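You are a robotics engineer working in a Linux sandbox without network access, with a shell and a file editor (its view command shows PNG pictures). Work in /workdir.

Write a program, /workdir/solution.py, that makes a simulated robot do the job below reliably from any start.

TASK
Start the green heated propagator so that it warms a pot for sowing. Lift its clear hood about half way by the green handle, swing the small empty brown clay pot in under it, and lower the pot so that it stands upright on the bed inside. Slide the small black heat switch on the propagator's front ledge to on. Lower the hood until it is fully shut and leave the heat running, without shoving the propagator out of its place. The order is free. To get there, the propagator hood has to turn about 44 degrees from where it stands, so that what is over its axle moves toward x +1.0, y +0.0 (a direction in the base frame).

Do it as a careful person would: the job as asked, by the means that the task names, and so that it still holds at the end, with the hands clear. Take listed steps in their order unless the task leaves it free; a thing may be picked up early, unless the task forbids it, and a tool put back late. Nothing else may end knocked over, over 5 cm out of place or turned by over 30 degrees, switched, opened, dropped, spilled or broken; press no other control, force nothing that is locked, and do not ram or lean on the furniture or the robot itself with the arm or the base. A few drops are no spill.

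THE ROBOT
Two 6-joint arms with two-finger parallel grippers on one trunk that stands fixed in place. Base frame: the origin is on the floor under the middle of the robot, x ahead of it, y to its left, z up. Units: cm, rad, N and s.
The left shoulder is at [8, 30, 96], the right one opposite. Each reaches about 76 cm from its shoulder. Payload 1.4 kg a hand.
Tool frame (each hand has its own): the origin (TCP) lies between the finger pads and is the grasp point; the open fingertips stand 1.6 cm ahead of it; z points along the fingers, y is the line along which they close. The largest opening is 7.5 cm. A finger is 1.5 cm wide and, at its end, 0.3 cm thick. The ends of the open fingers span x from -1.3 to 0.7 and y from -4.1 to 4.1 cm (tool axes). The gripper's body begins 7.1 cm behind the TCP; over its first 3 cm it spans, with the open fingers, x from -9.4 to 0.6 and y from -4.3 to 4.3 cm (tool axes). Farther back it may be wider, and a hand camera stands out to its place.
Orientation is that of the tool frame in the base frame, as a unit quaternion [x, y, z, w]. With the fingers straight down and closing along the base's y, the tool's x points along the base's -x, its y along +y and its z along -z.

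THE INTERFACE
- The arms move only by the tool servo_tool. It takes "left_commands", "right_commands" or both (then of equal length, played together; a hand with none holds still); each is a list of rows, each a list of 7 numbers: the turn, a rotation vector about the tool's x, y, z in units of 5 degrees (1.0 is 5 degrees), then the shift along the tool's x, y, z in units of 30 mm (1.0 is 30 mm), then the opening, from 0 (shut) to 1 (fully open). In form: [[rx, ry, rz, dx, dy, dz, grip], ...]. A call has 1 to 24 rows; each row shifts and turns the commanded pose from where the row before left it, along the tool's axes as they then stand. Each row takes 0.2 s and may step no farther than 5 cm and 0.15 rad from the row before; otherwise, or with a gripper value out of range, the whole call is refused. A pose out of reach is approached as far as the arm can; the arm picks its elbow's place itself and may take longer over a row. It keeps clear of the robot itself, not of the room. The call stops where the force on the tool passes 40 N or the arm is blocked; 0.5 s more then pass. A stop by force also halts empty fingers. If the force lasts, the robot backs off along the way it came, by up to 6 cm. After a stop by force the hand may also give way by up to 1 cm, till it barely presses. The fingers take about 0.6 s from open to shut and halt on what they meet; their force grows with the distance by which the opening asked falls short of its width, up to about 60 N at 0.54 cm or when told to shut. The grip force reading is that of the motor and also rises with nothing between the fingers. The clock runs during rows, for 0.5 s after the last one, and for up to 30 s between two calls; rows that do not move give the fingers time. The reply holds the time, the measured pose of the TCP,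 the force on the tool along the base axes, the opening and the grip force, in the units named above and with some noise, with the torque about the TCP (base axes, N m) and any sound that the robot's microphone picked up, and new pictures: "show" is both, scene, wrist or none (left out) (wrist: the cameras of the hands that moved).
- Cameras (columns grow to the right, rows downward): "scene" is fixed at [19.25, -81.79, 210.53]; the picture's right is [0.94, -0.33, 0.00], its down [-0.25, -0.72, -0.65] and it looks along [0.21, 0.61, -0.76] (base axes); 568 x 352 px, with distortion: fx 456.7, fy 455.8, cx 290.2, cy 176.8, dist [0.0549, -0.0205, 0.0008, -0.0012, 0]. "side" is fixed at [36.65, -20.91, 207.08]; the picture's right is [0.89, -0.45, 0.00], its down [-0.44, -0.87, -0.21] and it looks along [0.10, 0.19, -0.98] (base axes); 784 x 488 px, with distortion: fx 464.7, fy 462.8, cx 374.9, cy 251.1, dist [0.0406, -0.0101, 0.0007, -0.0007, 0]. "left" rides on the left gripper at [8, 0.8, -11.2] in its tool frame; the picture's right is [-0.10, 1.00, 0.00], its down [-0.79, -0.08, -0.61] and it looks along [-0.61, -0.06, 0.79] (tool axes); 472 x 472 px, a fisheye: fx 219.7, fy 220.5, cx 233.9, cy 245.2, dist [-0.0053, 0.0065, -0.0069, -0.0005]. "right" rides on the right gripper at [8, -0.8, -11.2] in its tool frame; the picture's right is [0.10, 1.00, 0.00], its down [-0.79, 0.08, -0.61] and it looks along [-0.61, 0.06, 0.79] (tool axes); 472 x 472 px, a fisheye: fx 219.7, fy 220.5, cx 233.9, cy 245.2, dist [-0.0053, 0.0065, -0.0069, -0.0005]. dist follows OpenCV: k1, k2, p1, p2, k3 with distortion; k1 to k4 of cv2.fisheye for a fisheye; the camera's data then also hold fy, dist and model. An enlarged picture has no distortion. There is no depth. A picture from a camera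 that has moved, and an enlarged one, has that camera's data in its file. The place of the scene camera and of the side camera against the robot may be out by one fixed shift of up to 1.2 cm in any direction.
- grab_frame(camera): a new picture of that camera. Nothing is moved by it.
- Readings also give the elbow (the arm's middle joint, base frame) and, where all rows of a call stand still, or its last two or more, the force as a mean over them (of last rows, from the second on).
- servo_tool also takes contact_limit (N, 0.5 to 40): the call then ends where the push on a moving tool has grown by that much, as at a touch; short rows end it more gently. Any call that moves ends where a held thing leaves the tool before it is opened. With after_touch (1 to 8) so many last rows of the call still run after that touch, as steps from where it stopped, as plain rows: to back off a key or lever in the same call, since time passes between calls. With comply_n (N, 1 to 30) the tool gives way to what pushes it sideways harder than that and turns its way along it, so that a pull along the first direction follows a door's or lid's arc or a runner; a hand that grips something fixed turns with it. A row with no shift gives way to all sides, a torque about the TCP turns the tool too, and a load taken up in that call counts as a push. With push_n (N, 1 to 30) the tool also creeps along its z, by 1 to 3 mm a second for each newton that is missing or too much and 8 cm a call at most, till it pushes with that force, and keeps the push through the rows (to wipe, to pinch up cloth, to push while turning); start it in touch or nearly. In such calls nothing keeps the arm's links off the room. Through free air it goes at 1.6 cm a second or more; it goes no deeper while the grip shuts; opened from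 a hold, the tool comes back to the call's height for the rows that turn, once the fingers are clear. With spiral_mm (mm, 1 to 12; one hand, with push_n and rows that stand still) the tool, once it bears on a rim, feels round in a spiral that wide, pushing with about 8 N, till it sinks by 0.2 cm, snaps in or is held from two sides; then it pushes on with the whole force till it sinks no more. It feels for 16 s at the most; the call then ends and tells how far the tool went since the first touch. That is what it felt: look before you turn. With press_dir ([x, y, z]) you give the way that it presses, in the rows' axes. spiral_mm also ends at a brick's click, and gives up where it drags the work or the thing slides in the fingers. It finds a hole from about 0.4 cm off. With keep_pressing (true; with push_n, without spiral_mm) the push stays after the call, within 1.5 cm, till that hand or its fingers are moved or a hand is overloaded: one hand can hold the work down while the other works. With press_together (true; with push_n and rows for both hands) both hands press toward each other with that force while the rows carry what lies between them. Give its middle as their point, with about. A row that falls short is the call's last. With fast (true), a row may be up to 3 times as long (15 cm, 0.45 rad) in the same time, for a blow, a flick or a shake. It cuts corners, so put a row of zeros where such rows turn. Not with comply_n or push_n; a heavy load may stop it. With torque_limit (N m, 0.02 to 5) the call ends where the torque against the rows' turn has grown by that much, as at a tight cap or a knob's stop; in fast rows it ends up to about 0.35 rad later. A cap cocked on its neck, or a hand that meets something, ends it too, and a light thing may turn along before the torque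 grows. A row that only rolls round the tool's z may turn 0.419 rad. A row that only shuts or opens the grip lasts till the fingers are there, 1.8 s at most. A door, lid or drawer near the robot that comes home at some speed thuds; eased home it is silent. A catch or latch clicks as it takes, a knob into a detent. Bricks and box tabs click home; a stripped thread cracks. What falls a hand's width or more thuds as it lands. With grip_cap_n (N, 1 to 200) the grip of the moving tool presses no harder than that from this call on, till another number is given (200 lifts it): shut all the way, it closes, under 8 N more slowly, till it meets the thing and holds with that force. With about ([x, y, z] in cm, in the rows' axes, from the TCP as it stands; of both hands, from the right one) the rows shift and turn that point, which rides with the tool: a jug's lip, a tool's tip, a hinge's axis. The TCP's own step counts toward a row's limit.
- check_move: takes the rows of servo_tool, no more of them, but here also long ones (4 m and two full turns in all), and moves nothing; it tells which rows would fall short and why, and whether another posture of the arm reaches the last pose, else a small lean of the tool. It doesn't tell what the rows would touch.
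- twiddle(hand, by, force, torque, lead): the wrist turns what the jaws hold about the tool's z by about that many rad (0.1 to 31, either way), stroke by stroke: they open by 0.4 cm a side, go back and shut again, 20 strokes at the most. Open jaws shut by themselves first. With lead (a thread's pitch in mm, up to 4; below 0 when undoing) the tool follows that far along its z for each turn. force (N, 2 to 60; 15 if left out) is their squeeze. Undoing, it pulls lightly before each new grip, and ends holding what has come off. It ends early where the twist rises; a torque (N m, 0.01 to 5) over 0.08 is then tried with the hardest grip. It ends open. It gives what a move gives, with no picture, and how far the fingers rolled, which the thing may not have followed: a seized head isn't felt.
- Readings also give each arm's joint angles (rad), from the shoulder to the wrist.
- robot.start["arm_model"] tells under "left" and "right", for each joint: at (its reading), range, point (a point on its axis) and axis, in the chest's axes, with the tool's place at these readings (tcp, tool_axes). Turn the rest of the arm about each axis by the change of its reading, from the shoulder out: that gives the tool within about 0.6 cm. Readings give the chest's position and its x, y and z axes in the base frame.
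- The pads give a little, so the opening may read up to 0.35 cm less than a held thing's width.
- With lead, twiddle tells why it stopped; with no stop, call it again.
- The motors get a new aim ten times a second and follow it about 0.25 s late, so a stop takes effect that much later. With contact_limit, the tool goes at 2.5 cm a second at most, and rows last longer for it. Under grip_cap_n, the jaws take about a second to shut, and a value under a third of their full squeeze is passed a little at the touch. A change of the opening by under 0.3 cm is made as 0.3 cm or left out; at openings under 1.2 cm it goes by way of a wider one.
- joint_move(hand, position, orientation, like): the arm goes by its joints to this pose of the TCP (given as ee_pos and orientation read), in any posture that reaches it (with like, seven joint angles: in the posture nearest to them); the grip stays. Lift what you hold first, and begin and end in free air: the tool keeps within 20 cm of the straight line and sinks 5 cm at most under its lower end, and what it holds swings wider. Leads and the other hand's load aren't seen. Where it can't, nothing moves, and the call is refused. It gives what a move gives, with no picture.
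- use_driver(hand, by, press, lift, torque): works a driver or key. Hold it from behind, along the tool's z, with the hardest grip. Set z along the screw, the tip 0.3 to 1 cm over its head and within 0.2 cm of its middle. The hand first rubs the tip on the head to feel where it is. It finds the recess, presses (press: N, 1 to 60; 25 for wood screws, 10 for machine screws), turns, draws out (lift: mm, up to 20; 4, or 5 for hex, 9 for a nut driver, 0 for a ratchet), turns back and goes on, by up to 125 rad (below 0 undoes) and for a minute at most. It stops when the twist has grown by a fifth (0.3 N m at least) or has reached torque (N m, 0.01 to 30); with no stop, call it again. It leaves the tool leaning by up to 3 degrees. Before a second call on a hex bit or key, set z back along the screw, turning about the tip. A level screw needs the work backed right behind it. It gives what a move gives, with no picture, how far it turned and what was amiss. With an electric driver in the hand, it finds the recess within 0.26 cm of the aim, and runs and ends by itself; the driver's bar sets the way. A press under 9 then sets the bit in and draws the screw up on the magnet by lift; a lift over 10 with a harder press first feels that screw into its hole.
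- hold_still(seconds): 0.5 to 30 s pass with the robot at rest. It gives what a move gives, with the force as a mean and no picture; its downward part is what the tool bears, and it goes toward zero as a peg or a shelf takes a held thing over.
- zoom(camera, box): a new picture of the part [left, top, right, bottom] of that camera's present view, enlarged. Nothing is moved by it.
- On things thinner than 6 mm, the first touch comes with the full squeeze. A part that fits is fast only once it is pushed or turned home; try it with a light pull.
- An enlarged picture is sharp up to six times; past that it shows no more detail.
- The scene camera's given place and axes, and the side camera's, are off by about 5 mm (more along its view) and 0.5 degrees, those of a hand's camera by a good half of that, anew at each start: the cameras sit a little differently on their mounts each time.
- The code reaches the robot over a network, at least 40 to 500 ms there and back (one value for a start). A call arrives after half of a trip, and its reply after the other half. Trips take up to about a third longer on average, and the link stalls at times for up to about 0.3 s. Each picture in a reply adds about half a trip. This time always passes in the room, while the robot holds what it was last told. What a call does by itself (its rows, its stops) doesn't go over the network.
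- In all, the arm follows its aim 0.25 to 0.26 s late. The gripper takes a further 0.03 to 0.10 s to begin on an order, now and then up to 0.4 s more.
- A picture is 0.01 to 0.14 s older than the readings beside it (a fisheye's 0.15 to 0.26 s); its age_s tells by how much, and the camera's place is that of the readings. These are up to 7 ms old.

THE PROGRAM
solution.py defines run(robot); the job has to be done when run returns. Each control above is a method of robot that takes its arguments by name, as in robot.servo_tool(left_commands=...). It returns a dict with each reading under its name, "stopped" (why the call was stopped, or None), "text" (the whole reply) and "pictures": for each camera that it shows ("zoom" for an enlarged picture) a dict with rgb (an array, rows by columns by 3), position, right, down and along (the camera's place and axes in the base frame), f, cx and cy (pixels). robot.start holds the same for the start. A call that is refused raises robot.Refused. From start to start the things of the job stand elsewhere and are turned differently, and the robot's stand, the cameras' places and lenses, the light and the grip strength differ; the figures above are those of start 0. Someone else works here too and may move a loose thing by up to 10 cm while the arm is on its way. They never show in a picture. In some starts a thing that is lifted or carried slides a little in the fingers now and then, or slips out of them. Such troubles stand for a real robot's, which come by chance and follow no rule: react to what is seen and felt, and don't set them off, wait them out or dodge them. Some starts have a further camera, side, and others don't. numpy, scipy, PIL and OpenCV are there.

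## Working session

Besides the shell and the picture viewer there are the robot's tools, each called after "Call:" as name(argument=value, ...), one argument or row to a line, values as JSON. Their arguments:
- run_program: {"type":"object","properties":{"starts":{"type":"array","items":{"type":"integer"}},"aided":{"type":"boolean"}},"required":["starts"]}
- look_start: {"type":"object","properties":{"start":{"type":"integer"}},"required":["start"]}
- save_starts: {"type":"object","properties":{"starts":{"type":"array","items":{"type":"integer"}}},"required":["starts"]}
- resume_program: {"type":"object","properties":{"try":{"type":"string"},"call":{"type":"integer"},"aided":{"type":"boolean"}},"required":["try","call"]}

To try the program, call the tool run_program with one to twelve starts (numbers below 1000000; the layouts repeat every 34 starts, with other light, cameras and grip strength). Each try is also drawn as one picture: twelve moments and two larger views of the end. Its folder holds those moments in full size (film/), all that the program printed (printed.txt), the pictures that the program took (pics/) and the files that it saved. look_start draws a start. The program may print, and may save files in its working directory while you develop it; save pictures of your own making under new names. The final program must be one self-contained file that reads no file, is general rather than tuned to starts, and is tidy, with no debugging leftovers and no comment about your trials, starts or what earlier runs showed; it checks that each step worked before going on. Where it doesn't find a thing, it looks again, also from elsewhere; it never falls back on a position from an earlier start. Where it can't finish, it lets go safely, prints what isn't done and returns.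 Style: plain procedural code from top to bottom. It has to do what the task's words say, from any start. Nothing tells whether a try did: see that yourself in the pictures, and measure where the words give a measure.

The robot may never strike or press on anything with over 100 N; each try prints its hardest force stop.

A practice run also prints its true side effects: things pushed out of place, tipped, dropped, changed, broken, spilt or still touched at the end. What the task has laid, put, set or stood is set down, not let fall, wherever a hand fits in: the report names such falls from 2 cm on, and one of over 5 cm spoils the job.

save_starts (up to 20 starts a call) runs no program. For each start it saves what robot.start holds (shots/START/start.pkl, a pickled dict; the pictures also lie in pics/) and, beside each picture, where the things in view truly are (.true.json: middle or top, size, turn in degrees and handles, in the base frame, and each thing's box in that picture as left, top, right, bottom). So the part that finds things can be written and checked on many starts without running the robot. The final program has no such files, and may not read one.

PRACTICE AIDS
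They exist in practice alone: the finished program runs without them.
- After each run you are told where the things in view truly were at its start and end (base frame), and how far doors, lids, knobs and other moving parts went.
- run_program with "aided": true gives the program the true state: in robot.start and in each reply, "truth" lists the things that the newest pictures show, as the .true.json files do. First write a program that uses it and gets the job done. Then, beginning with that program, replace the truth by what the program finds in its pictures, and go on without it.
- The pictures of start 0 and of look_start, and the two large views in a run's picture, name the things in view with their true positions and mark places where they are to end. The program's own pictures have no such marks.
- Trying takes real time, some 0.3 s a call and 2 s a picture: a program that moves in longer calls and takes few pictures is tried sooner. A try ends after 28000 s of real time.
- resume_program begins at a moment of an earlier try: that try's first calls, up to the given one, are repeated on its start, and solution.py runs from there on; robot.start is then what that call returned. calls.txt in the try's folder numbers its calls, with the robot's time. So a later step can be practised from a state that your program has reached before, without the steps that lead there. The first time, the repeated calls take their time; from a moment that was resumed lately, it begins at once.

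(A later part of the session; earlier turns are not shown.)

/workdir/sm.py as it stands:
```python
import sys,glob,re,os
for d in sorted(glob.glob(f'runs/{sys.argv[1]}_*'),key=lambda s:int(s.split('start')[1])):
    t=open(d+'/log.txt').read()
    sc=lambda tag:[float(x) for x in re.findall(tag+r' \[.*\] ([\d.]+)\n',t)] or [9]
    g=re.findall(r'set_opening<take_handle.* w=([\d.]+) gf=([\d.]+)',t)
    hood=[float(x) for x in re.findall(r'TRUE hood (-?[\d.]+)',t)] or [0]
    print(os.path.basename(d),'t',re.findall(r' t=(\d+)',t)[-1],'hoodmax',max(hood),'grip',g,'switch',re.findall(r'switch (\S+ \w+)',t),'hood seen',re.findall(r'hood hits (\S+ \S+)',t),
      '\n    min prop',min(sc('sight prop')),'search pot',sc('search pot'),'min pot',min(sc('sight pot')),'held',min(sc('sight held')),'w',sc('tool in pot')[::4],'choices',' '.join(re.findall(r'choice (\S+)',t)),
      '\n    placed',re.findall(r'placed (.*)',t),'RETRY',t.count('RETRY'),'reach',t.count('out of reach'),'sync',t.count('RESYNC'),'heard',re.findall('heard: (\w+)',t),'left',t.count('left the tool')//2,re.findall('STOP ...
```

Call:
run_program(
  starts=[57,58,59,60,61,63,64,65,66,67,69,70],
)

```text
start 57: the program ran to its end; ended at 148 s after 117 calls; force stops 0; side effects: none; picture: runs/016_start57/film.png
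truly, at the start (base frame, cm): propagator hood middle [70.7, 28.0, 102.8], turned to -0.0 degrees (shut 0.0, open 100.0); clay pot middle [57.4, -20.0, 90.5], turned 59.0 degrees; propagator bed top [71.0, 28.0, 89.8], turned 0.0 degrees; heat switch middle [54.0, 22.5, 92.9], slid to 0.0 (shut 0.0, open 1.4); broad bean seed middle [53.6, -4.1, 87.7], turned -13.0 degrees; heated propagator middle [69.0, 28.0, 90.7], turned 0.0 degrees; broad bean seed middle [56.4, -4.1, 87.7], turned 2.0 degrees; bean saucer middle [55.0, -3.0, 88.0], turned 0.0 degrees; broad bean seed middle [53.6, -1.9, 87.7], turned 3.0 degrees; broad bean seed middle [56.4, -1.9, 87.7], turned -12.0 degrees; vent slider middle [71.0, 25.5, 106.7], slid to 0.0 (shut 0.0, open 4.8); right store cupboard door middle [50.7, -37.7, 49.0], turned to 0.0 degrees (shut 0.0, open 108.0); top chest drawer middle [69.3, 60.0, 74.4], slid to 0.0 (shut 0.0, open 44.5)
truly, at the end (base frame, cm): propagator hood middle [70.5, 28.1, 102.8], turned to -0.0 degrees (shut 0.0, open 100.0); clay pot middle [62.8, 14.2, 93.3], turned 88.0 degrees; propagator bed top [70.8, 28.1, 89.8], turned 0.0 degrees; heat switch middle [53.8, 21.2, 92.9], slid to 1.4 (shut 0.0, open 1.4); vent slider middle [70.8, 25.6, 106.7], slid to 0.0 (shut 0.0, open 4.8); broad bean seed middle [53.6, -4.1, 87.7], turned -13.0 degrees; bean saucer middle [55.0, -3.0, 88.0], turned 0.0 degrees; broad bean seed middle [56.4, -4.1, 87.7], turned 2.0 degrees; broad bean seed middle [53.6, -1.9, 87.7], turned 3.0 degrees; heated propagator middle [68.8, 28.1, 90.7], turned 0.0 degrees; broad bean seed middle [56.4, -1.9, 87.7], turned -12.0 degrees
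truly, parts that move: propagator hood turns from 0 (shut) to 100 (open) degrees: -0 at the start, -0 to 45.7 on the way, -0 at the end; heat switch slides from 0 (shut) to 14 (open) mm: 0 at the start, 0 to 14 on the way, 14 at the end; vent slider slides from 0 (shut) to 48 (open) mm: 0 at the start, 0 to 0 on the way, 0 at the end; right store cupboard door turns from 0 (shut) to 108 (open) degrees: 0 at the start, 0 to 0 on the way, 0 at the end; top chest drawer slides from 0 (shut) to 445 (open) mm: 0 at the start, 0 to 0 on the way, 0 at the end

start 58: the program ran to its end; ended at 146 s after 114 calls; force stops 0; side effects: none; picture: runs/016_start58/film.png
truly, at the start (base frame, cm): propagator hood middle [70.7, 18.0, 102.8], turned to -0.0 degrees (shut 0.0, open 100.0); clay pot middle [61.9, -51.4, 90.5], turned -93.0 degrees; propagator bed top [71.0, 18.0, 89.8], turned 0.0 degrees; heat switch middle [54.0, 12.5, 92.9], slid to 0.0 (shut 0.0, open 1.4); broad bean seed middle [53.6, -14.1, 87.7], turned -13.0 degrees; broad bean seed middle [53.6, -11.9, 87.7], turned 3.0 degrees; bean saucer middle [55.0, -13.0, 88.0], turned 0.0 degrees; broad bean seed middle [56.4, -14.1, 87.7], turned 2.0 degrees; broad bean seed middle [56.4, -11.9, 87.7], turned -12.0 degrees; heated propagator middle [69.0, 18.0, 90.7], turned 0.0 degrees; soaking saucer middle [59.0, 63.0, 89.0], turned 0.0 degrees; top chest drawer middle [69.3, 50.0, 74.4], slid to 0.0 (shut 0.0, open 44.5); vent slider middle [71.0, 15.5, 106.7], slid to 0.0 (shut 0.0, open 4.8); right store cupboard door middle [50.7, -47.7, 49.0], turned to 0.0 degrees (shut 0.0, open 108.0)
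truly, at the end (base frame, cm): propagator hood middle [70.6, 18.1, 102.8], turned to -0.0 degrees (shut 0.0, open 100.0); clay pot middle [65.5, 7.6, 93.3], turned -47.0 degrees; propagator bed top [70.9, 18.1, 89.8], turned 0.0 degrees; heat switch middle [53.9, 11.3, 92.9], slid to 1.4 (shut 0.0, open 1.4); broad bean seed middle [53.6, -14.1, 87.7], turned -13.0 degrees; broad bean seed middle [53.6, -11.9, 87.7], turned 3.0 degrees; bean saucer middle [55.0, -13.0, 88.0], turned 0.0 degrees; broad bean seed middle [56.4, -14.1, 87.7], turned 2.0 degrees; broad bean seed middle [56.4, -11.9, 87.7], turned -12.0 degrees; vent slider middle [70.9, 15.6, 106.7], slid to 0.0 (shut 0.0, open 4.8); heated propagator middle [68.9, 18.1, 90.7], turned 0.0 degrees
truly, parts that move: propagator hood turns from 0 (shut) to 100 (open) degrees: -0 at the start, -0 to 46.3 on the way, -0 at the end; heat switch slides from 0 (shut) to 14 (open) mm: 0 at the start, 0 to 14 on the way, 14 at the end; top chest drawer slides from 0 (shut) to 445 (open) mm: 0 at the start, 0 to 0 on the way, 0 at the end; vent slider slides from 0 (shut) to 48 (open) mm: 0 at the start, 0 to 0 on the way, 0 at the end; right store cupboard door turns from 0 (shut) to 108 (open) degrees: 0 at the start, 0 to 0 on the way, 0 at the end

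start 59: the program ran to its end; ended at 137 s after 114 calls; force stops 0; side effects: none; picture: runs/016_start59/film.png
truly, at the start (base frame, cm): propagator hood middle [70.7, 23.0, 102.8], turned to -0.0 degrees (shut 0.0, open 100.0); clay pot middle [54.1, -35.4, 90.5], turned 156.0 degrees; propagator bed top [71.0, 23.0, 89.8], turned 0.0 degrees; heat switch middle [54.0, 17.5, 92.9], slid to 0.0 (shut 0.0, open 1.4); broad bean seed middle [53.6, -9.1, 87.7], turned -13.0 degrees; broad bean seed middle [56.4, -9.1, 87.7], turned 2.0 degrees; bean saucer middle [55.0, -8.0, 88.0], turned 0.0 degrees; broad bean seed middle [53.6, -6.9, 87.7], turned 3.0 degrees; broad bean seed middle [56.4, -6.9, 87.7], turned -12.0 degrees; heated propagator middle [69.0, 23.0, 90.7], turned 0.0 degrees; vent slider middle [71.0, 20.5, 106.7], slid to 0.0 (shut 0.0, open 4.8); top chest drawer middle [69.3, 55.0, 74.4], slid to 0.0 (shut 0.0, open 44.5); soaking saucer middle [59.0, 68.0, 89.0], turned 0.0 degrees; right store cupboard door middle [50.7, -42.7, 49.0], turned to 0.0 degrees (shut 0.0, open 108.0)
truly, at the end (base frame, cm): propagator hood middle [70.8, 23.1, 102.8], turned to -0.0 degrees (shut 0.0, open 100.0); clay pot middle [65.1, 11.5, 93.3], turned -177.0 degrees; propagator bed top [71.0, 23.0, 89.8], turned 0.0 degrees; heat switch middle [54.0, 16.2, 92.9], slid to 1.4 (shut 0.0, open 1.4); broad bean seed middle [53.6, -9.1, 87.7], turned -13.0 degrees; broad bean seed middle [53.6, -6.9, 87.7], turned 3.0 degrees; bean saucer middle [55.0, -8.0, 88.0], turned 0.0 degrees; broad bean seed middle [56.4, -9.1, 87.7], turned 2.0 degrees; vent slider middle [71.0, 20.5, 106.7], slid to 0.0 (shut 0.0, open 4.8); broad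 bean seed middle [56.4, -6.9, 87.7], turned -12.0 degrees; heated propagator middle [69.0, 23.0, 90.7], turned 0.0 degrees
truly, parts that move: propagator hood turns from 0 (shut) to 100 (open) degrees: -0 at the start, -0 to 46.3 on the way, -0 at the end; heat switch slides from 0 (shut) to 14 (open) mm: 0 at the start, 0 to 14 on the way, 14 at the end; vent slider slides from 0 (shut) to 48 (open) mm: 0 at the start, 0 to 0 on the way, 0 at the end; top chest drawer slides from 0 (shut) to 445 (open) mm: 0 at the start, 0 to 0 on the way, 0 at the end; right store cupboard door turns from 0 (shut) to 108 (open) degrees: 0 at the start, 0 to 0 on the way, 0 at the end

start 60: the program ran to its end; ended at 146 s after 117 calls; force stops 0; side effects: none; picture: runs/016_start60/film.png
truly, at the start (base frame, cm): propagator hood middle [70.7, 23.0, 102.8], turned to -0.0 degrees (shut 0.0, open 100.0); clay pot middle [63.9, -38.6, 90.5], turned -163.0 degrees; propagator bed top [71.0, 23.0, 89.8], turned 0.0 degrees; heat switch middle [54.0, 17.5, 92.9], slid to 0.0 (shut 0.0, open 1.4); broad bean seed middle [53.6, -9.1, 87.7], turned -13.0 degrees; broad bean seed middle [56.4, -9.1, 87.7], turned 2.0 degrees; bean saucer middle [55.0, -8.0, 88.0], turned 0.0 degrees; broad bean seed middle [53.6, -6.9, 87.7], turned 3.0 degrees; broad bean seed middle [56.4, -6.9, 87.7], turned -12.0 degrees; heated propagator middle [69.0, 23.0, 90.7], turned 0.0 degrees; vent slider middle [71.0, 20.5, 106.7], slid to 0.0 (shut 0.0, open 4.8); top chest drawer middle [69.3, 55.0, 74.4], slid to 0.0 (shut 0.0, open 44.5); soaking saucer middle [59.0, 68.0, 89.0], turned 0.0 degrees; right store cupboard door middle [50.7, -42.7, 49.0], turned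 to 0.0 degrees (shut 0.0, open 108.0)
truly, at the end (base frame, cm): propagator hood middle [70.5, 23.1, 102.8], turned to -0.0 degrees (shut 0.0, open 100.0); clay pot middle [64.1, 10.0, 93.3], turned -133.0 degrees; propagator bed top [70.8, 23.0, 89.8], turned 0.0 degrees; heat switch middle [53.8, 16.2, 92.9], slid to 1.4 (shut 0.0, open 1.4); broad bean seed middle [53.6, -9.1, 87.7], turned -13.0 degrees; broad bean seed middle [53.6, -6.9, 87.7], turned 3.0 degrees; bean saucer middle [55.0, -8.0, 88.0], turned 0.0 degrees; broad bean seed middle [56.4, -9.1, 87.7], turned 2.0 degrees; vent slider middle [70.8, 20.5, 106.7], slid to 0.0 (shut 0.0, open 4.8); broad bean seed middle [56.4, -6.9, 87.7], turned -12.0 degrees; heated propagator middle [68.8, 23.1, 90.7], turned 0.0 degrees
truly, parts that move: propagator hood turns from 0 (shut) to 100 (open) degrees: -0 at the start, -0 to 46.4 on the way, -0 at the end; heat switch slides from 0 (shut) to 14 (open) mm: 0 at the start, 0 to 14 on the way, 14 at the end; vent slider slides from 0 (shut) to 48 (open) mm: 0 at the start, 0 to 0 on the way, 0 at the end; top chest drawer slides from 0 (shut) to 445 (open) mm: 0 at the start, 0 to 0 on the way, 0 at the end; right store cupboard door turns from 0 (shut) to 108 (open) degrees: 0 at the start, 0 to 0 on the way, 0 at the end

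start 61: the program ran to its end; ended at 191 s after 129 calls; force stops 0; side effects: none; picture: runs/016_start61/film.png
truly, at the start (base frame, cm): propagator hood middle [70.7, 23.0, 102.8], turned to -0.0 degrees (shut 0.0, open 100.0); clay pot middle [54.4, -44.9, 90.5], turned 30.0 degrees; propagator bed top [71.0, 23.0, 89.8], turned 0.0 degrees; heat switch middle [54.0, 17.5, 92.9], slid to 0.0 (shut 0.0, open 1.4); broad bean seed middle [53.6, -9.1, 87.7], turned -13.0 degrees; broad bean seed middle [56.4, -9.1, 87.7], turned 2.0 degrees; bean saucer middle [55.0, -8.0, 88.0], turned 0.0 degrees; broad bean seed middle [53.6, -6.9, 87.7], turned 3.0 degrees; broad bean seed middle [56.4, -6.9, 87.7], turned -12.0 degrees; heated propagator middle [69.0, 23.0, 90.7], turned 0.0 degrees; vent slider middle [71.0, 20.5, 106.7], slid to 0.0 (shut 0.0, open 4.8); top chest drawer middle [69.3, 55.0, 74.4], slid to 0.0 (shut 0.0, open 44.5); soaking saucer middle [59.0, 68.0, 89.0], turned 0.0 degrees; right store cupboard door middle [50.7, -42.7, 49.0], turned to 0.0 degrees (shut 0.0, open 108.0)
truly, at the end (base frame, cm): propagator hood middle [70.6, 23.1, 102.8], turned to -0.0 degrees (shut 0.0, open 100.0); clay pot middle [64.0, 9.1, 93.3], turned 72.0 degrees; propagator bed top [70.9, 23.0, 89.8], turned 0.0 degrees; heat switch middle [53.8, 16.2, 92.9], slid to 1.4 (shut 0.0, open 1.4); broad bean seed middle [53.6, -9.1, 87.7], turned -13.0 degrees; broad bean seed middle [53.6, -6.9, 87.7], turned 3.0 degrees; bean saucer middle [55.0, -8.0, 88.0], turned 0.0 degrees; broad bean seed middle [56.4, -9.1, 87.7], turned 2.0 degrees; vent slider middle [70.9, 20.5, 106.7], slid to 0.0 (shut 0.0, open 4.8); broad bean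 seed middle [56.4, -6.9, 87.7], turned -12.0 degrees; heated propagator middle [68.9, 23.0, 90.7], turned 0.0 degrees
truly, parts that move: propagator hood turns from 0 (shut) to 100 (open) degrees: -0 at the start, -0 to 46.4 on the way, -0 at the end; heat switch slides from 0 (shut) to 14 (open) mm: 0 at the start, 0 to 14 on the way, 14 at the end; vent slider slides from 0 (shut) to 48 (open) mm: 0 at the start, 0 to 0 on the way, 0 at the end; top chest drawer slides from 0 (shut) to 445 (open) mm: 0 at the start, 0 to 0 on the way, 0 at the end; right store cupboard door turns from 0 (shut) to 108 (open) degrees: 0 at the start, 0 to 0 on the way, 0 at the end

start 63: the program ran to its end; ended at 177 s after 116 calls; force stops 0; side effects: none; picture: runs/016_start63/film.png
truly, at the start (base frame, cm): propagator hood middle [70.7, 18.0, 102.8], turned to -0.0 degrees (shut 0.0, open 100.0); clay pot middle [53.9, -37.1, 90.5], turned 140.0 degrees; propagator bed top [71.0, 18.0, 89.8], turned 0.0 degrees; heat switch middle [54.0, 12.5, 92.9], slid to 0.0 (shut 0.0, open 1.4); broad bean seed middle [53.6, -14.1, 87.7], turned -13.0 degrees; broad bean seed middle [53.6, -11.9, 87.7], turned 3.0 degrees; bean saucer middle [55.0, -13.0, 88.0], turned 0.0 degrees; broad bean seed middle [56.4, -14.1, 87.7], turned 2.0 degrees; broad bean seed middle [56.4, -11.9, 87.7], turned -12.0 degrees; heated propagator middle [69.0, 18.0, 90.7], turned 0.0 degrees; soaking saucer middle [59.0, 63.0, 89.0], turned 0.0 degrees; top chest drawer middle [69.3, 50.0, 74.4], slid to 0.0 (shut 0.0, open 44.5); vent slider middle [71.0, 15.5, 106.7], slid to 0.0 (shut 0.0, open 4.8); right store cupboard door middle [50.7, -47.7, 49.0], turned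 to 0.0 degrees (shut 0.0, open 108.0)
truly, at the end (base frame, cm): propagator hood middle [70.5, 18.1, 102.8], turned to -0.0 degrees (shut 0.0, open 100.0); clay pot middle [67.1, 6.8, 93.3], turned 156.0 degrees; propagator bed top [70.8, 18.1, 89.8], turned -1.0 degrees; heat switch middle [53.7, 11.3, 92.9], slid to 1.4 (shut 0.0, open 1.4); broad bean seed middle [53.6, -14.1, 87.7], turned -13.0 degrees; broad bean seed middle [53.6, -11.9, 87.7], turned 3.0 degrees; bean saucer middle [55.0, -13.0, 88.0], turned 0.0 degrees; broad bean seed middle [56.4, -14.1, 87.7], turned 2.0 degrees; broad bean seed middle [56.4, -11.9, 87.7], turned -12.0 degrees; vent slider middle [70.7, 15.6, 106.7], slid to 0.0 (shut 0.0, open 4.8); heated propagator middle [68.8, 18.1, 90.7], turned -1.0 degrees
truly, parts that move: propagator hood turns from 0 (shut) to 100 (open) degrees: -0 at the start, -0 to 46.3 on the way, -0 at the end; heat switch slides from 0 (shut) to 14 (open) mm: 0 at the start, 0 to 14 on the way, 14 at the end; top chest drawer slides from 0 (shut) to 445 (open) mm: 0 at the start, 0 to 0 on the way, 0 at the end; vent slider slides from 0 (shut) to 48 (open) mm: 0 at the start, 0 to 0 on the way, 0 at the end; right store cupboard door turns from 0 (shut) to 108 (open) degrees: 0 at the start, 0 to 0 on the way, 0 at the end

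start 64: the program ran to its end; ended at 155 s after 112 calls; force stops 0; side effects: none; picture: runs/016_start64/film.png
truly, at the start (base frame, cm): propagator hood middle [70.7, 23.0, 102.8], turned to -0.0 degrees (shut 0.0, open 100.0); clay pot middle [62.3, -46.4, 90.5], turned 5.0 degrees; propagator bed top [71.0, 23.0, 89.8], turned 0.0 degrees; heat switch middle [54.0, 17.5, 92.9], slid to 0.0 (shut 0.0, open 1.4); broad bean seed middle [53.6, -9.1, 87.7], turned -13.0 degrees; broad bean seed middle [56.4, -9.1, 87.7], turned 2.0 degrees; bean saucer middle [55.0, -8.0, 88.0], turned 0.0 degrees; broad bean seed middle [53.6, -6.9, 87.7], turned 3.0 degrees; broad bean seed middle [56.4, -6.9, 87.7], turned -12.0 degrees; heated propagator middle [69.0, 23.0, 90.7], turned 0.0 degrees; vent slider middle [71.0, 20.5, 106.7], slid to 0.0 (shut 0.0, open 4.8); top chest drawer middle [69.3, 55.0, 74.4], slid to 0.0 (shut 0.0, open 44.5); soaking saucer middle [59.0, 68.0, 89.0], turned 0.0 degrees; right store cupboard door middle [50.7, -42.7, 49.0], turned to 0.0 degrees (shut 0.0, open 108.0)
truly, at the end (base frame, cm): propagator hood middle [70.6, 23.1, 102.8], turned to -0.0 degrees (shut 0.0, open 100.0); clay pot middle [65.0, 11.4, 93.3], turned 42.0 degrees; propagator bed top [70.9, 23.0, 89.8], turned 0.0 degrees; heat switch middle [53.9, 16.2, 92.9], slid to 1.4 (shut 0.0, open 1.4); broad bean seed middle [53.6, -9.1, 87.7], turned -13.0 degrees; broad bean seed middle [53.6, -6.9, 87.7], turned 3.0 degrees; bean saucer middle [55.0, -8.0, 88.0], turned 0.0 degrees; broad bean seed middle [56.4, -9.1, 87.7], turned 2.0 degrees; vent slider middle [70.9, 20.5, 106.7], slid to 0.0 (shut 0.0, open 4.8); broad bean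 seed middle [56.4, -6.9, 87.7], turned -12.0 degrees; heated propagator middle [68.9, 23.0, 90.7], turned 0.0 degrees
truly, parts that move: propagator hood turns from 0 (shut) to 100 (open) degrees: -0 at the start, -0 to 45.9 on the way, -0 at the end; heat switch slides from 0 (shut) to 14 (open) mm: 0 at the start, 0 to 14 on the way, 14 at the end; vent slider slides from 0 (shut) to 48 (open) mm: 0 at the start, 0 to 0 on the way, 0 at the end; top chest drawer slides from 0 (shut) to 445 (open) mm: 0 at the start, 0 to 0 on the way, 0 at the end; right store cupboard door turns from 0 (shut) to 108 (open) degrees: 0 at the start, 0 to 0 on the way, 0 at the end

start 65: the program ran to its end; ended at 235 s after 138 calls; force stops 0; side effects: none; picture: runs/016_start65/film.png
truly, at the start (base frame, cm): propagator hood middle [70.7, 18.0, 102.8], turned to -0.0 degrees (shut 0.0, open 100.0); clay pot middle [68.3, -26.5, 90.5], turned 47.0 degrees; propagator bed top [71.0, 18.0, 89.8], turned 0.0 degrees; heat switch middle [54.0, 12.5, 92.9], slid to 0.0 (shut 0.0, open 1.4); broad bean seed middle [53.6, -14.1, 87.7], turned -13.0 degrees; broad bean seed middle [53.6, -11.9, 87.7], turned 3.0 degrees; bean saucer middle [55.0, -13.0, 88.0], turned 0.0 degrees; broad bean seed middle [56.4, -14.1, 87.7], turned 2.0 degrees; broad bean seed middle [56.4, -11.9, 87.7], turned -12.0 degrees; heated propagator middle [69.0, 18.0, 90.7], turned 0.0 degrees; soaking saucer middle [59.0, 63.0, 89.0], turned 0.0 degrees; top chest drawer middle [69.3, 50.0, 74.4], slid to 0.0 (shut 0.0, open 44.5); vent slider middle [71.0, 15.5, 106.7], slid to 0.0 (shut 0.0, open 4.8); right store cupboard door middle [50.7, -47.7, 49.0], turned to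 0.0 degrees (shut 0.0, open 108.0); second chest drawer middle [69.3, 50.0, 60.9], slid to 0.0 (shut 0.0, open 44.5)
truly, at the end (base frame, cm): propagator hood middle [70.5, 18.3, 102.8], turned to -0.0 degrees (shut 0.0, open 100.0); clay pot middle [65.2, 7.9, 93.3], turned 69.0 degrees; propagator bed top [70.8, 18.3, 89.8], turned -1.0 degrees; heat switch middle [53.7, 11.8, 92.9], slid to 1.4 (shut 0.0, open 1.4); broad bean seed middle [53.6, -14.1, 87.7], turned -13.0 degrees; broad bean seed middle [53.6, -11.9, 87.7], turned 3.0 degrees; bean saucer middle [55.0, -13.0, 88.0], turned 0.0 degrees; broad bean seed middle [56.4, -14.1, 87.7], turned 2.0 degrees; broad bean seed middle [56.4, -11.9, 87.7], turned -12.0 degrees; vent slider middle [70.8, 15.8, 106.7], slid to 0.0 (shut 0.0, open 4.8); heated propagator middle [68.8, 18.3, 90.7], turned -1.0 degrees
truly, parts that move: propagator hood turns from 0 (shut) to 100 (open) degrees: -0 at the start, -0 to 47 on the way, -0 at the end; heat switch slides from 0 (shut) to 14 (open) mm: 0 at the start, 0 to 14 on the way, 14 at the end; top chest drawer slides from 0 (shut) to 445 (open) mm: 0 at the start, 0 to 0 on the way, 0 at the end; vent slider slides from 0 (shut) to 48 (open) mm: 0 at the start, 0 to 0 on the way, 0 at the end; right store cupboard door turns from 0 (shut) to 108 (open) degrees: 0 at the start, 0 to 0 on the way, 0 at the end; second chest drawer slides from 0 (shut) to 445 (open) mm: 0 at the start, 0 to 0 on the way, 0 at the end

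start 66: the program ran to its end; ended at 136 s after 113 calls; force stops 0; side effects: none; picture: runs/016_start66/film.png
truly, at the start (base frame, cm): propagator hood middle [70.7, 23.0, 102.8], turned to -0.0 degrees (shut 0.0, open 100.0); clay pot middle [56.4, -44.5, 90.5], turned -32.0 degrees; propagator bed top [71.0, 23.0, 89.8], turned 0.0 degrees; heat switch middle [54.0, 17.5, 92.9], slid to 0.0 (shut 0.0, open 1.4); broad bean seed middle [53.6, -9.1, 87.7], turned -13.0 degrees; broad bean seed middle [56.4, -9.1, 87.7], turned 2.0 degrees; bean saucer middle [55.0, -8.0, 88.0], turned 0.0 degrees; broad bean seed middle [53.6, -6.9, 87.7], turned 3.0 degrees; broad bean seed middle [56.4, -6.9, 87.7], turned -12.0 degrees; heated propagator middle [69.0, 23.0, 90.7], turned 0.0 degrees; vent slider middle [71.0, 20.5, 106.7], slid to 0.0 (shut 0.0, open 4.8); top chest drawer middle [69.3, 55.0, 74.4], slid to 0.0 (shut 0.0, open 44.5); soaking saucer middle [59.0, 68.0, 89.0], turned 0.0 degrees; right store cupboard door middle [50.7, -42.7, 49.0], turned to 0.0 degrees (shut 0.0, open 108.0)
truly, at the end (base frame, cm): propagator hood middle [70.3, 23.1, 102.8], turned to -0.0 degrees (shut 0.0, open 100.0); clay pot middle [62.2, 9.6, 93.3], turned 18.0 degrees; propagator bed top [70.6, 23.1, 89.8], turned -1.0 degrees; heat switch middle [53.5, 16.3, 92.9], slid to 1.4 (shut 0.0, open 1.4); broad bean seed middle [53.6, -9.1, 87.7], turned -13.0 degrees; broad bean seed middle [53.6, -6.9, 87.7], turned 3.0 degrees; bean saucer middle [55.0, -8.0, 88.0], turned 0.0 degrees; vent slider middle [70.6, 20.6, 106.7], slid to 0.0 (shut 0.0, open 4.8); broad bean seed middle [56.4, -9.1, 87.7], turned 2.0 degrees; broad bean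 seed middle [56.4, -6.9, 87.7], turned -12.0 degrees; heated propagator middle [68.6, 23.1, 90.7], turned -1.0 degrees
truly, parts that move: propagator hood turns from 0 (shut) to 100 (open) degrees: -0 at the start, -0 to 46.2 on the way, -0 at the end; heat switch slides from 0 (shut) to 14 (open) mm: 0 at the start, 0 to 14 on the way, 14 at the end; vent slider slides from 0 (shut) to 48 (open) mm: 0 at the start, 0 to 0 on the way, 0 at the end; top chest drawer slides from 0 (shut) to 445 (open) mm: 0 at the start, 0 to 0 on the way, 0 at the end; right store cupboard door turns from 0 (shut) to 108 (open) degrees: 0 at the start, 0 to 0 on the way, 0 at the end

start 67: the program ran to its end; ended at 151 s after 117 calls; force stops 0; side effects: none; picture: runs/016_start67/film.png
truly, at the start (base frame, cm): propagator hood middle [70.7, 23.0, 102.8], turned to -0.0 degrees (shut 0.0, open 100.0); clay pot middle [65.1, -44.2, 90.5], turned 140.0 degrees; propagator bed top [71.0, 23.0, 89.8], turned 0.0 degrees; heat switch middle [54.0, 17.5, 92.9], slid to 0.0 (shut 0.0, open 1.4); broad bean seed middle [53.6, -9.1, 87.7], turned -13.0 degrees; broad bean seed middle [56.4, -9.1, 87.7], turned 2.0 degrees; bean saucer middle [55.0, -8.0, 88.0], turned 0.0 degrees; broad bean seed middle [53.6, -6.9, 87.7], turned 3.0 degrees; broad bean seed middle [56.4, -6.9, 87.7], turned -12.0 degrees; heated propagator middle [69.0, 23.0, 90.7], turned 0.0 degrees; vent slider middle [71.0, 20.5, 106.7], slid to 0.0 (shut 0.0, open 4.8); top chest drawer middle [69.3, 55.0, 74.4], slid to 0.0 (shut 0.0, open 44.5); soaking saucer middle [59.0, 68.0, 89.0], turned 0.0 degrees; right store cupboard door middle [50.7, -42.7, 49.0], turned to 0.0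 degrees (shut 0.0, open 108.0)
truly, at the end (base frame, cm): propagator hood middle [70.4, 23.1, 102.8], turned to -0.0 degrees (shut 0.0, open 100.0); clay pot middle [63.7, 10.3, 93.3], turned -177.0 degrees; propagator bed top [70.7, 23.1, 89.8], turned 0.0 degrees; heat switch middle [53.7, 16.3, 92.9], slid to 1.4 (shut 0.0, open 1.4); broad bean seed middle [53.6, -9.1, 87.7], turned -13.0 degrees; broad bean seed middle [53.6, -6.9, 87.7], turned 3.0 degrees; bean saucer middle [55.0, -8.0, 88.0], turned 0.0 degrees; broad bean seed middle [56.4, -9.1, 87.7], turned 2.0 degrees; vent slider middle [70.7, 20.6, 106.7], slid to 0.0 (shut 0.0, open 4.8); broad bean seed middle [56.4, -6.9, 87.7], turned -12.0 degrees; heated propagator middle [68.7, 23.1, 90.7], turned 0.0 degrees
truly, parts that move: propagator hood turns from 0 (shut) to 100 (open) degrees: -0 at the start, -0 to 46.1 on the way, -0 at the end; heat switch slides from 0 (shut) to 14 (open) mm: 0 at the start, 0 to 14 on the way, 14 at the end; vent slider slides from 0 (shut) to 48 (open) mm: 0 at the start, 0 to 0 on the way, 0 at the end; top chest drawer slides from 0 (shut) to 445 (open) mm: 0 at the start, 0 to 0 on the way, 0 at the end; right store cupboard door turns from 0 (shut) to 108 (open) degrees: 0 at the start, 0 to 0 on the way, 0 at the end

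start 69: the program ran to its end; ended at 186 s after 117 calls; force stops 0; side effects: none; picture: runs/016_start69/film.png
truly, at the start (base frame, cm): propagator hood middle [70.7, 28.0, 102.8], turned to -0.0 degrees (shut 0.0, open 100.0); clay pot middle [57.7, -30.7, 90.5], turned -146.0 degrees; propagator bed top [71.0, 28.0, 89.8], turned 0.0 degrees; heat switch middle [54.0, 22.5, 92.9], slid to 0.0 (shut 0.0, open 1.4); broad bean seed middle [53.6, -4.1, 87.7], turned -13.0 degrees; heated propagator middle [69.0, 28.0, 90.7], turned 0.0 degrees; broad bean seed middle [56.4, -4.1, 87.7], turned 2.0 degrees; bean saucer middle [55.0, -3.0, 88.0], turned 0.0 degrees; broad bean seed middle [53.6, -1.9, 87.7], turned 3.0 degrees; broad bean seed middle [56.4, -1.9, 87.7], turned -12.0 degrees; vent slider middle [71.0, 25.5, 106.7], slid to 0.0 (shut 0.0, open 4.8); right store cupboard door middle [50.7, -37.7, 49.0], turned to 0.0 degrees (shut 0.0, open 108.0); top chest drawer middle [69.3, 60.0, 74.4], slid to 0.0 (shut 0.0, open 44.5)
truly, at the end (base frame, cm): propagator hood middle [70.6, 28.1, 102.8], turned to -0.0 degrees (shut 0.0, open 100.0); clay pot middle [62.9, 14.5, 93.3], turned -126.0 degrees; propagator bed top [70.9, 28.0, 89.8], turned 0.0 degrees; heat switch middle [53.9, 21.2, 92.9], slid to 1.4 (shut 0.0, open 1.4); vent slider middle [70.9, 25.5, 106.7], slid to 0.0 (shut 0.0, open 4.8); broad bean seed middle [53.6, -4.1, 87.7], turned -13.0 degrees; bean saucer middle [55.0, -3.0, 88.0], turned 0.0 degrees; broad bean seed middle [56.4, -4.1, 87.7], turned 2.0 degrees; broad bean seed middle [53.6, -1.9, 87.7], turned 3.0 degrees; heated propagator middle [68.9, 28.0, 90.7], turned 0.0 degrees; broad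 bean seed middle [56.4, -1.9, 87.7], turned -12.0 degrees
truly, parts that move: propagator hood turns from 0 (shut) to 100 (open) degrees: -0 at the start, -0 to 46.2 on the way, -0 at the end; heat switch slides from 0 (shut) to 14 (open) mm: 0 at the start, 0 to 14 on the way, 14 at the end; vent slider slides from 0 (shut) to 48 (open) mm: 0 at the start, 0 to 0 on the way, 0 at the end; right store cupboard door turns from 0 (shut) to 108 (open) degrees: 0 at the start, 0 to 0 on the way, 0 at the end; top chest drawer slides from 0 (shut) to 445 (open) mm: 0 at the start, 0 to 0 on the way, 0 at the end

start 70: the program ran to its end; ended at 151 s after 113 calls; force stops 0; side effects: none; picture: runs/016_start70/film.png
truly, at the start (base frame, cm): propagator hood middle [70.7, 23.0, 102.8], turned to -0.0 degrees (shut 0.0, open 100.0); clay pot middle [54.7, -26.8, 90.5], turned 125.0 degrees; propagator bed top [71.0, 23.0, 89.8], turned 0.0 degrees; heat switch middle [54.0, 17.5, 92.9], slid to 0.0 (shut 0.0, open 1.4); broad bean seed middle [53.6, -9.1, 87.7], turned -13.0 degrees; broad bean seed middle [56.4, -9.1, 87.7], turned 2.0 degrees; bean saucer middle [55.0, -8.0, 88.0], turned 0.0 degrees; broad bean seed middle [53.6, -6.9, 87.7], turned 3.0 degrees; broad bean seed middle [56.4, -6.9, 87.7], turned -12.0 degrees; heated propagator middle [69.0, 23.0, 90.7], turned 0.0 degrees; vent slider middle [71.0, 20.5, 106.7], slid to 0.0 (shut 0.0, open 4.8); top chest drawer middle [69.3, 55.0, 74.4], slid to 0.0 (shut 0.0, open 44.5); soaking saucer middle [59.0, 68.0, 89.0], turned 0.0 degrees; right store cupboard door middle [50.7, -42.7, 49.0], turned to 0.0 degrees (shut 0.0, open 108.0)
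truly, at the end (base frame, cm): propagator hood middle [70.8, 23.1, 102.8], turned to -0.0 degrees (shut 0.0, open 100.0); clay pot middle [65.5, 10.5, 93.3], turned 140.0 degrees; propagator bed top [71.1, 23.0, 89.8], turned 0.0 degrees; heat switch middle [54.1, 16.2, 92.9], slid to 1.4 (shut 0.0, open 1.4); broad bean seed middle [53.6, -9.1, 87.7], turned -13.0 degrees; broad bean seed middle [53.6, -6.9, 87.7], turned 3.0 degrees; bean saucer middle [55.0, -8.0, 88.0], turned 0.0 degrees; broad bean seed middle [56.4, -9.1, 87.7], turned 2.0 degrees; vent slider middle [71.1, 20.5, 106.7], slid to 0.0 (shut 0.0, open 4.8); broad bean seed middle [56.4, -6.9, 87.7], turned -12.0 degrees; heated propagator middle [69.1, 23.0, 90.7], turned 0.0 degrees
truly, parts that move: propagator hood turns from 0 (shut) to 100 (open) degrees: -0 at the start, -0 to 46.3 on the way, -0 at the end; heat switch slides from 0 (shut) to 14 (open) mm: 0 at the start, 0 to 14 on the way, 14 at the end; vent slider slides from 0 (shut) to 48 (open) mm: 0 at the start, 0 to 0 on the way, 0 at the end; top chest drawer slides from 0 (shut) to 445 (open) mm: 0 at the start, 0 to 0 on the way, 0 at the end; right store cupboard door turns from 0 (shut) to 108 (open) degrees: 0 at the start, 0 to 0 on the way, 0 at the end
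```

```bash
cd /workdir && python sm.py 016 | cut -c1-260; grep -c -E "RETRY|RESYNC|STOPPED" runs/016*/log.txt; grep -h "hood hits" runs/016*/log.txt | tr '\n' ';'; grep -E "sight held|RETRY|RESYNC|search pot|sight pot|tool in pot" runs/016_start65/log.txt runs/016_start61/log.txt -h
```

```text
016_start57 t 148 hoodmax 0 grip [('0.95', '15.3')] switch ['0.13 False', '1.58 True', '1.63 True'] hood seen ['92.78 0.0'] 
    min prop 0.71 search pot [0.9] min pot 0.95 held 0.89 w [0.89, 0.88] choices 40 0 8 14 8 7 24 18 16 
    placed ['[  7.47 -13.46   2.56] [-0.3 -0.9 -0.1] 0.76'] RETRY 0 reach 0 sync 0 heard [] left 0 []
016_start58 t 146 hoodmax 0 grip [('0.94', '17.4')] switch ['0.13 False', '1.48 True', '1.5 True'] hood seen ['99.11 0.0'] 
    min prop 0.68 search pot [0.84] min pot 0.94 held 0.86 w [0.91, 0.84] choices 40 0 0 8 0 10 20 14 12 
    placed ['[  9.17 -10.94   3.02] [-0.5  0.2  0.2] 0.83'] RETRY 0 reach 0 sync 0 heard [] left 0 []
016_start59 t 137 hoodmax 0 grip [('0.94', '18.4')] switch ['0.15 False', '1.68 True', '1.6 True'] hood seen ['97.56 0.0'] 
    min prop 0.58 search pot [0.91] min pot 0.95 held 0.92 w [0.88, 0.88] choices 40 0 0 6 0 9 20 14 12 
    placed ['[  8.64 -11.97   3.01] [-0.   0.1 -0.2] 0.76'] RETRY 0 reach 0 sync 0 heard [] left 0 []
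016_start60 t 146 hoodmax 0 grip [('0.94', '24.6')] switch ['0.2 False', '1.58 True', '1.53 True'] hood seen ['101.4 0.0'] 
    min prop 0.66 search pot [0.66, 0.81] min pot 0.93 held 0.91 w [0.81, 0.81] choices 40 0 4 10 2 8 20 14 12 
    placed ['[  8.08 -13.39   2.93] [ 0.1 -1.6 -0.6] 0.79'] RETRY 0 reach 0 sync 0 heard [] left 0 []
016_start61 t 191 hoodmax 0 grip [('0.96', '20.4')] switch ['0.13 False', '1.58 True', '1.55 True'] hood seen ['105.25 0.0'] 
    min prop 0.67 search pot [0.92, 0.92] min pot 0.24 held 0.91 w [0.81, 0.78] choices 40 40 0 4 10 4 7 18 12 10 
    placed ['[  8.39 -13.85   2.74] [ 1.   0.2 -0.7] 0.86'] RETRY 1 reach 0 sync 0 heard [] left 0 []
016_start63 t 177 hoodmax 0 grip [('0.96', '26.0')] switch ['0.05 False', '1.5 True', '1.35 True'] hood seen ['104.46 0.0'] 
    min prop 0.67 search pot [0.83] min pot 0.94 held 0.83 w [0.86, 0.78] choices 40 0 0 6 0 10 20 14 12 
    placed ['[ 11.12 -11.67   2.98] [ 0.4 -0.5 -0.3] 0.93'] RETRY 0 reach 0 sync 0 heard [] left 0 []
016_start64 t 155 hoodmax 0 grip [('0.94', '17.2')] switch ['0.13 False', '1.6 True', '1.65 True'] hood seen ['97.79 0.0'] 
    min prop 0.68 search pot [0.88] min pot 0.95 held 0.93 w [0.84, 0.78] choices 40 0 0 6 0 9 20 16 14 
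    placed ['[  8.72 -12.03   2.99] [ 1.2 -0.8 -0.1] 0.88'] RETRY 0 reach 0 sync 0 heard [] left 0 []
016_start65 t 235 hoodmax 0 grip [('0.95', '17.4')] switch ['0.1 False', '1.55 True', '1.58 True'] hood seen ['46.02 0.0'] 
    min prop 0.66 search pot [0.87, 0.81] min pot 0.92 held 0.6 w [0.81, 0.88] choices 40 0 0 40 0 0 4 0 10 18 12 10 
    placed ['[  9.42 -10.81   2.91] [ 1.  -0.8 -0.1] 0.93'] RETRY 1 reach 0 sync 0 heard [] left 0 []
016_start66 t 136 hoodmax 0 grip [('0.93', '23.3')] switch ['0.1 False', '1.5 True', '1.58 True'] hood seen ['95.58 0.0'] 
    min prop 0.69 search pot [0.9] min pot 0.95 held 0.91 w [0.78, 0.69] choices 40 0 2 10 2 7 18 12 10 
    placed ['[  7.12 -13.43   2.67] [ 0.8 -0.6 -0.1] 0.74'] RETRY 0 reach 0 sync 0 heard [] left 0 []
016_start67 t 151 hoodmax 0 grip [('0.94', '18.0')] switch ['0.25 False', '1.55 True', '1.55 True'] hood seen ['105.83 0.0'] 
    min prop 0.39 search pot [0.47, 0.85] min pot 0.92 held 0.91 w [0.86, 0.86] choices 40 0 4 10 2 8 22 16 12 
    placed ['[  7.74 -13.32   3.03] [ 0.2 -1.6 -0.2] 0.84'] RETRY 0 reach 0 sync 0 heard [] left 0 []
016_start69 t 186 hoodmax 0 grip [('0.97', '17.8')] switch ['0.18 False', '1.58 True', '1.55 True'] hood seen ['101.41 0.0'] 
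    min prop 0.63 search pot [0.92] min pot 0.96 held 0.93 w [0.81, 0.81] choices 40 0 4 10 2 7 22 16 14 
    placed ['[  6.95 -13.66   2.74] [ 1.1 -1.5  0.5] 0.78'] RETRY 0 reach 0 sync 0 heard [] left 0 []
016_start70 t 151 hoodmax 0 grip [('0.93', '21.5')] switch ['0.23 False', '1.53 True', '1.6 True'] hood seen ['98.22 0.0'] 
    min prop 0.63 search pot [0.89] min pot 0.9 held 0.91 w [0.96, 0.93] choices 40 0 2 8 0 8 20 14 12 
    placed ['[  9.   -12.9    2.95] [ 0.8 -0.9 -0.7] 0.92'] RETRY 0 reach 0 sync 0 heard [] left 0 []
runs/016_start57/log.txt:0
runs/016_start58/log.txt:0
runs/016_start59/log.txt:0
runs/016_start60/log.txt:0
runs/016_start61/log.txt:1
runs/016_start63/log.txt:0
runs/016_start64/log.txt:0
runs/016_start65/log.txt:1
runs/016_start66/log.txt:0
runs/016_start67/log.txt:0
runs/016_start69/log.txt:0
runs/016_start70/log.txt:0
   hood hits 92.78 0.0;   hood hits 99.11 0.0;   hood hits 97.56 0.0;   hood hits 101.4 0.0;   hood hits 105.25 0.0;   hood hits 104.46 0.0;   hood hits 97.79 0.0;   hood hits 46.02 0.0;   hood hits 95.58 0.0;   hood hits 105.83 0.0;   hood hits 101.41 0.0;   hood hits 98.22 0.0;   search pot [ 68.31 -26.16  85.72] [-0.2  0.1  0.1] 0.87
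   sight pot [ 68.39 -26.68  86.51] [-0.2 -0.7  0.1] 0.95
   sight pot [ 68.36 -26.7   86.75] [-0.1 -0.1  0.5] 0.97
   sight pot [ 68.29 -26.69  86.8 ] [-0.3  0.8 -2.8] 0.96
   sight held [ 67.86 -26.83  91.86] [-0.6  2.2 -6.3] 0.95
   tool in pot [ 0.23 -3.12  5.91] [ 6.2 38.5  2.2] 0.81
   sight held [ 64.31 -12.02  87.91] [-3.5 -1.6  9.5] 0.77
   sight held [ 64.35 -12.    87.89] [-3.5 -1.9 14.8] 0.77
   sight held [ 62.86 -12.56  88.18] [-5.1 17.7 32.6] 0.6
RETRY
   search pot [ 69.81 -26.01  85.65] [-0.1 -0.1  0. ] 0.81
   sight pot [ 69.76 -26.52  86.57] [-0.1 -0.2 -0.2] 0.92
   sight pot [ 69.78 -26.55  86.81] [-0.  -0.3  0.2] 0.95
   sight pot [ 69.7  -26.54  86.9 ] [-0.2  0.7 -2.1] 0.96
   sight held [ 69.42 -26.62  91.93] [-0.6  1.4 -5.4] 0.93
   tool in pot [ 0.47 -3.05  5.81] [ 6.4 39.4  2.3] 0.88
   sight held [ 63.7  -12.34  90.69] [-1.6  3.6 -6.2] 0.93
   tool in pot [ 0.44 -3.05  5.56] [ 6.9 39.7  2.5] 0.88
   sight held [ 63.65 -12.18  98.1 ] [ 0.7  0.7 -3.9] 0.94
   tool in pot [ 0.39 -3.07  5.66] [ 6.1 39.2  2.2] 0.88
   sight held [53.98 -2.2  98.  ] [-0.7  3.6 14.9] 0.9
   tool in pot [ 0.45 -2.99  5.62] [ 6.  39.4  2.2] 0.88
   sight held [64.17  7.13 99.38] [  3.8 -14.    5. ] 0.93
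   tool in pot [ 0.44 -3.04  5.63] [ 6.5 39.5  2.3] 0.88
   search pot [ 54.93 -45.41  88.58] [ 1.1 -2.9  0.2] 0.92
   sight pot [ 55.31 -45.73  89.09] [-0.2 -4.7 -0.1] 0.96
   sight pot [ 54.8  -52.45  88.98] [ 0.7 -2.9 -1.6] 0.24
RETRY
   search pot [ 55.02 -53.53  88.4 ] [ 0.9 -2.6  0.1] 0.92
   sight pot [ 55.68 -54.24  89.21] [-1.1 -4.5 -0.6] 0.94
   sight pot [ 55.58 -53.91  88.88] [-1.1 -5.4  0.4] 0.97
   sight pot [ 55.17 -53.64  88.92] [-0.8 -4.3 -3.8] 0.96
   sight held [ 55.08 -53.83  92.61] [-1.5 -4.4 22. ] 0.92
   tool in pot [ 0.26 -3.13  5.86] [ 5.9 41.2  2.2] 0.81
   sight held [68.23 -9.53 94.19] [-2.2 -5.4 71.7] 0.92
   tool in pot [ 0.2  -3.13  5.87] [ 5.8 40.5  2.1] 0.78
   sight held [68.11 -9.4  99.69] [ -4.5 -10.   77.6] 0.94
   tool in pot [ 0.19 -3.15  5.85] [ 6.  40.7  2.2] 0.78
   sight held [58.7   0.96 99.59] [-2.2 -4.  93.8] 0.91
   tool in pot [ 0.24 -3.09  5.77] [ 5.9 40.7  2.2] 0.78
   sight held [ 63.93  10.82 101.19] [ -5.8 -21.2  87.6] 0.93
   tool in pot [ 0.2  -3.13  5.9 ] [ 5.9 40.8  2.2] 0.78/workdir/sm.py:9: SyntaxWarning: invalid escape sequence '\w'
  '\n    placed',re.findall(r'placed (.*)',t),'RETRY',t.count('RETRY'),'reach',t.count('out of reach'),'sync',t.count('RESYNC'),'heard',re.findall('heard: (\w+)',t),'left',t.count('left the tool')//2,re.findall('STOPPED.*',t))
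```

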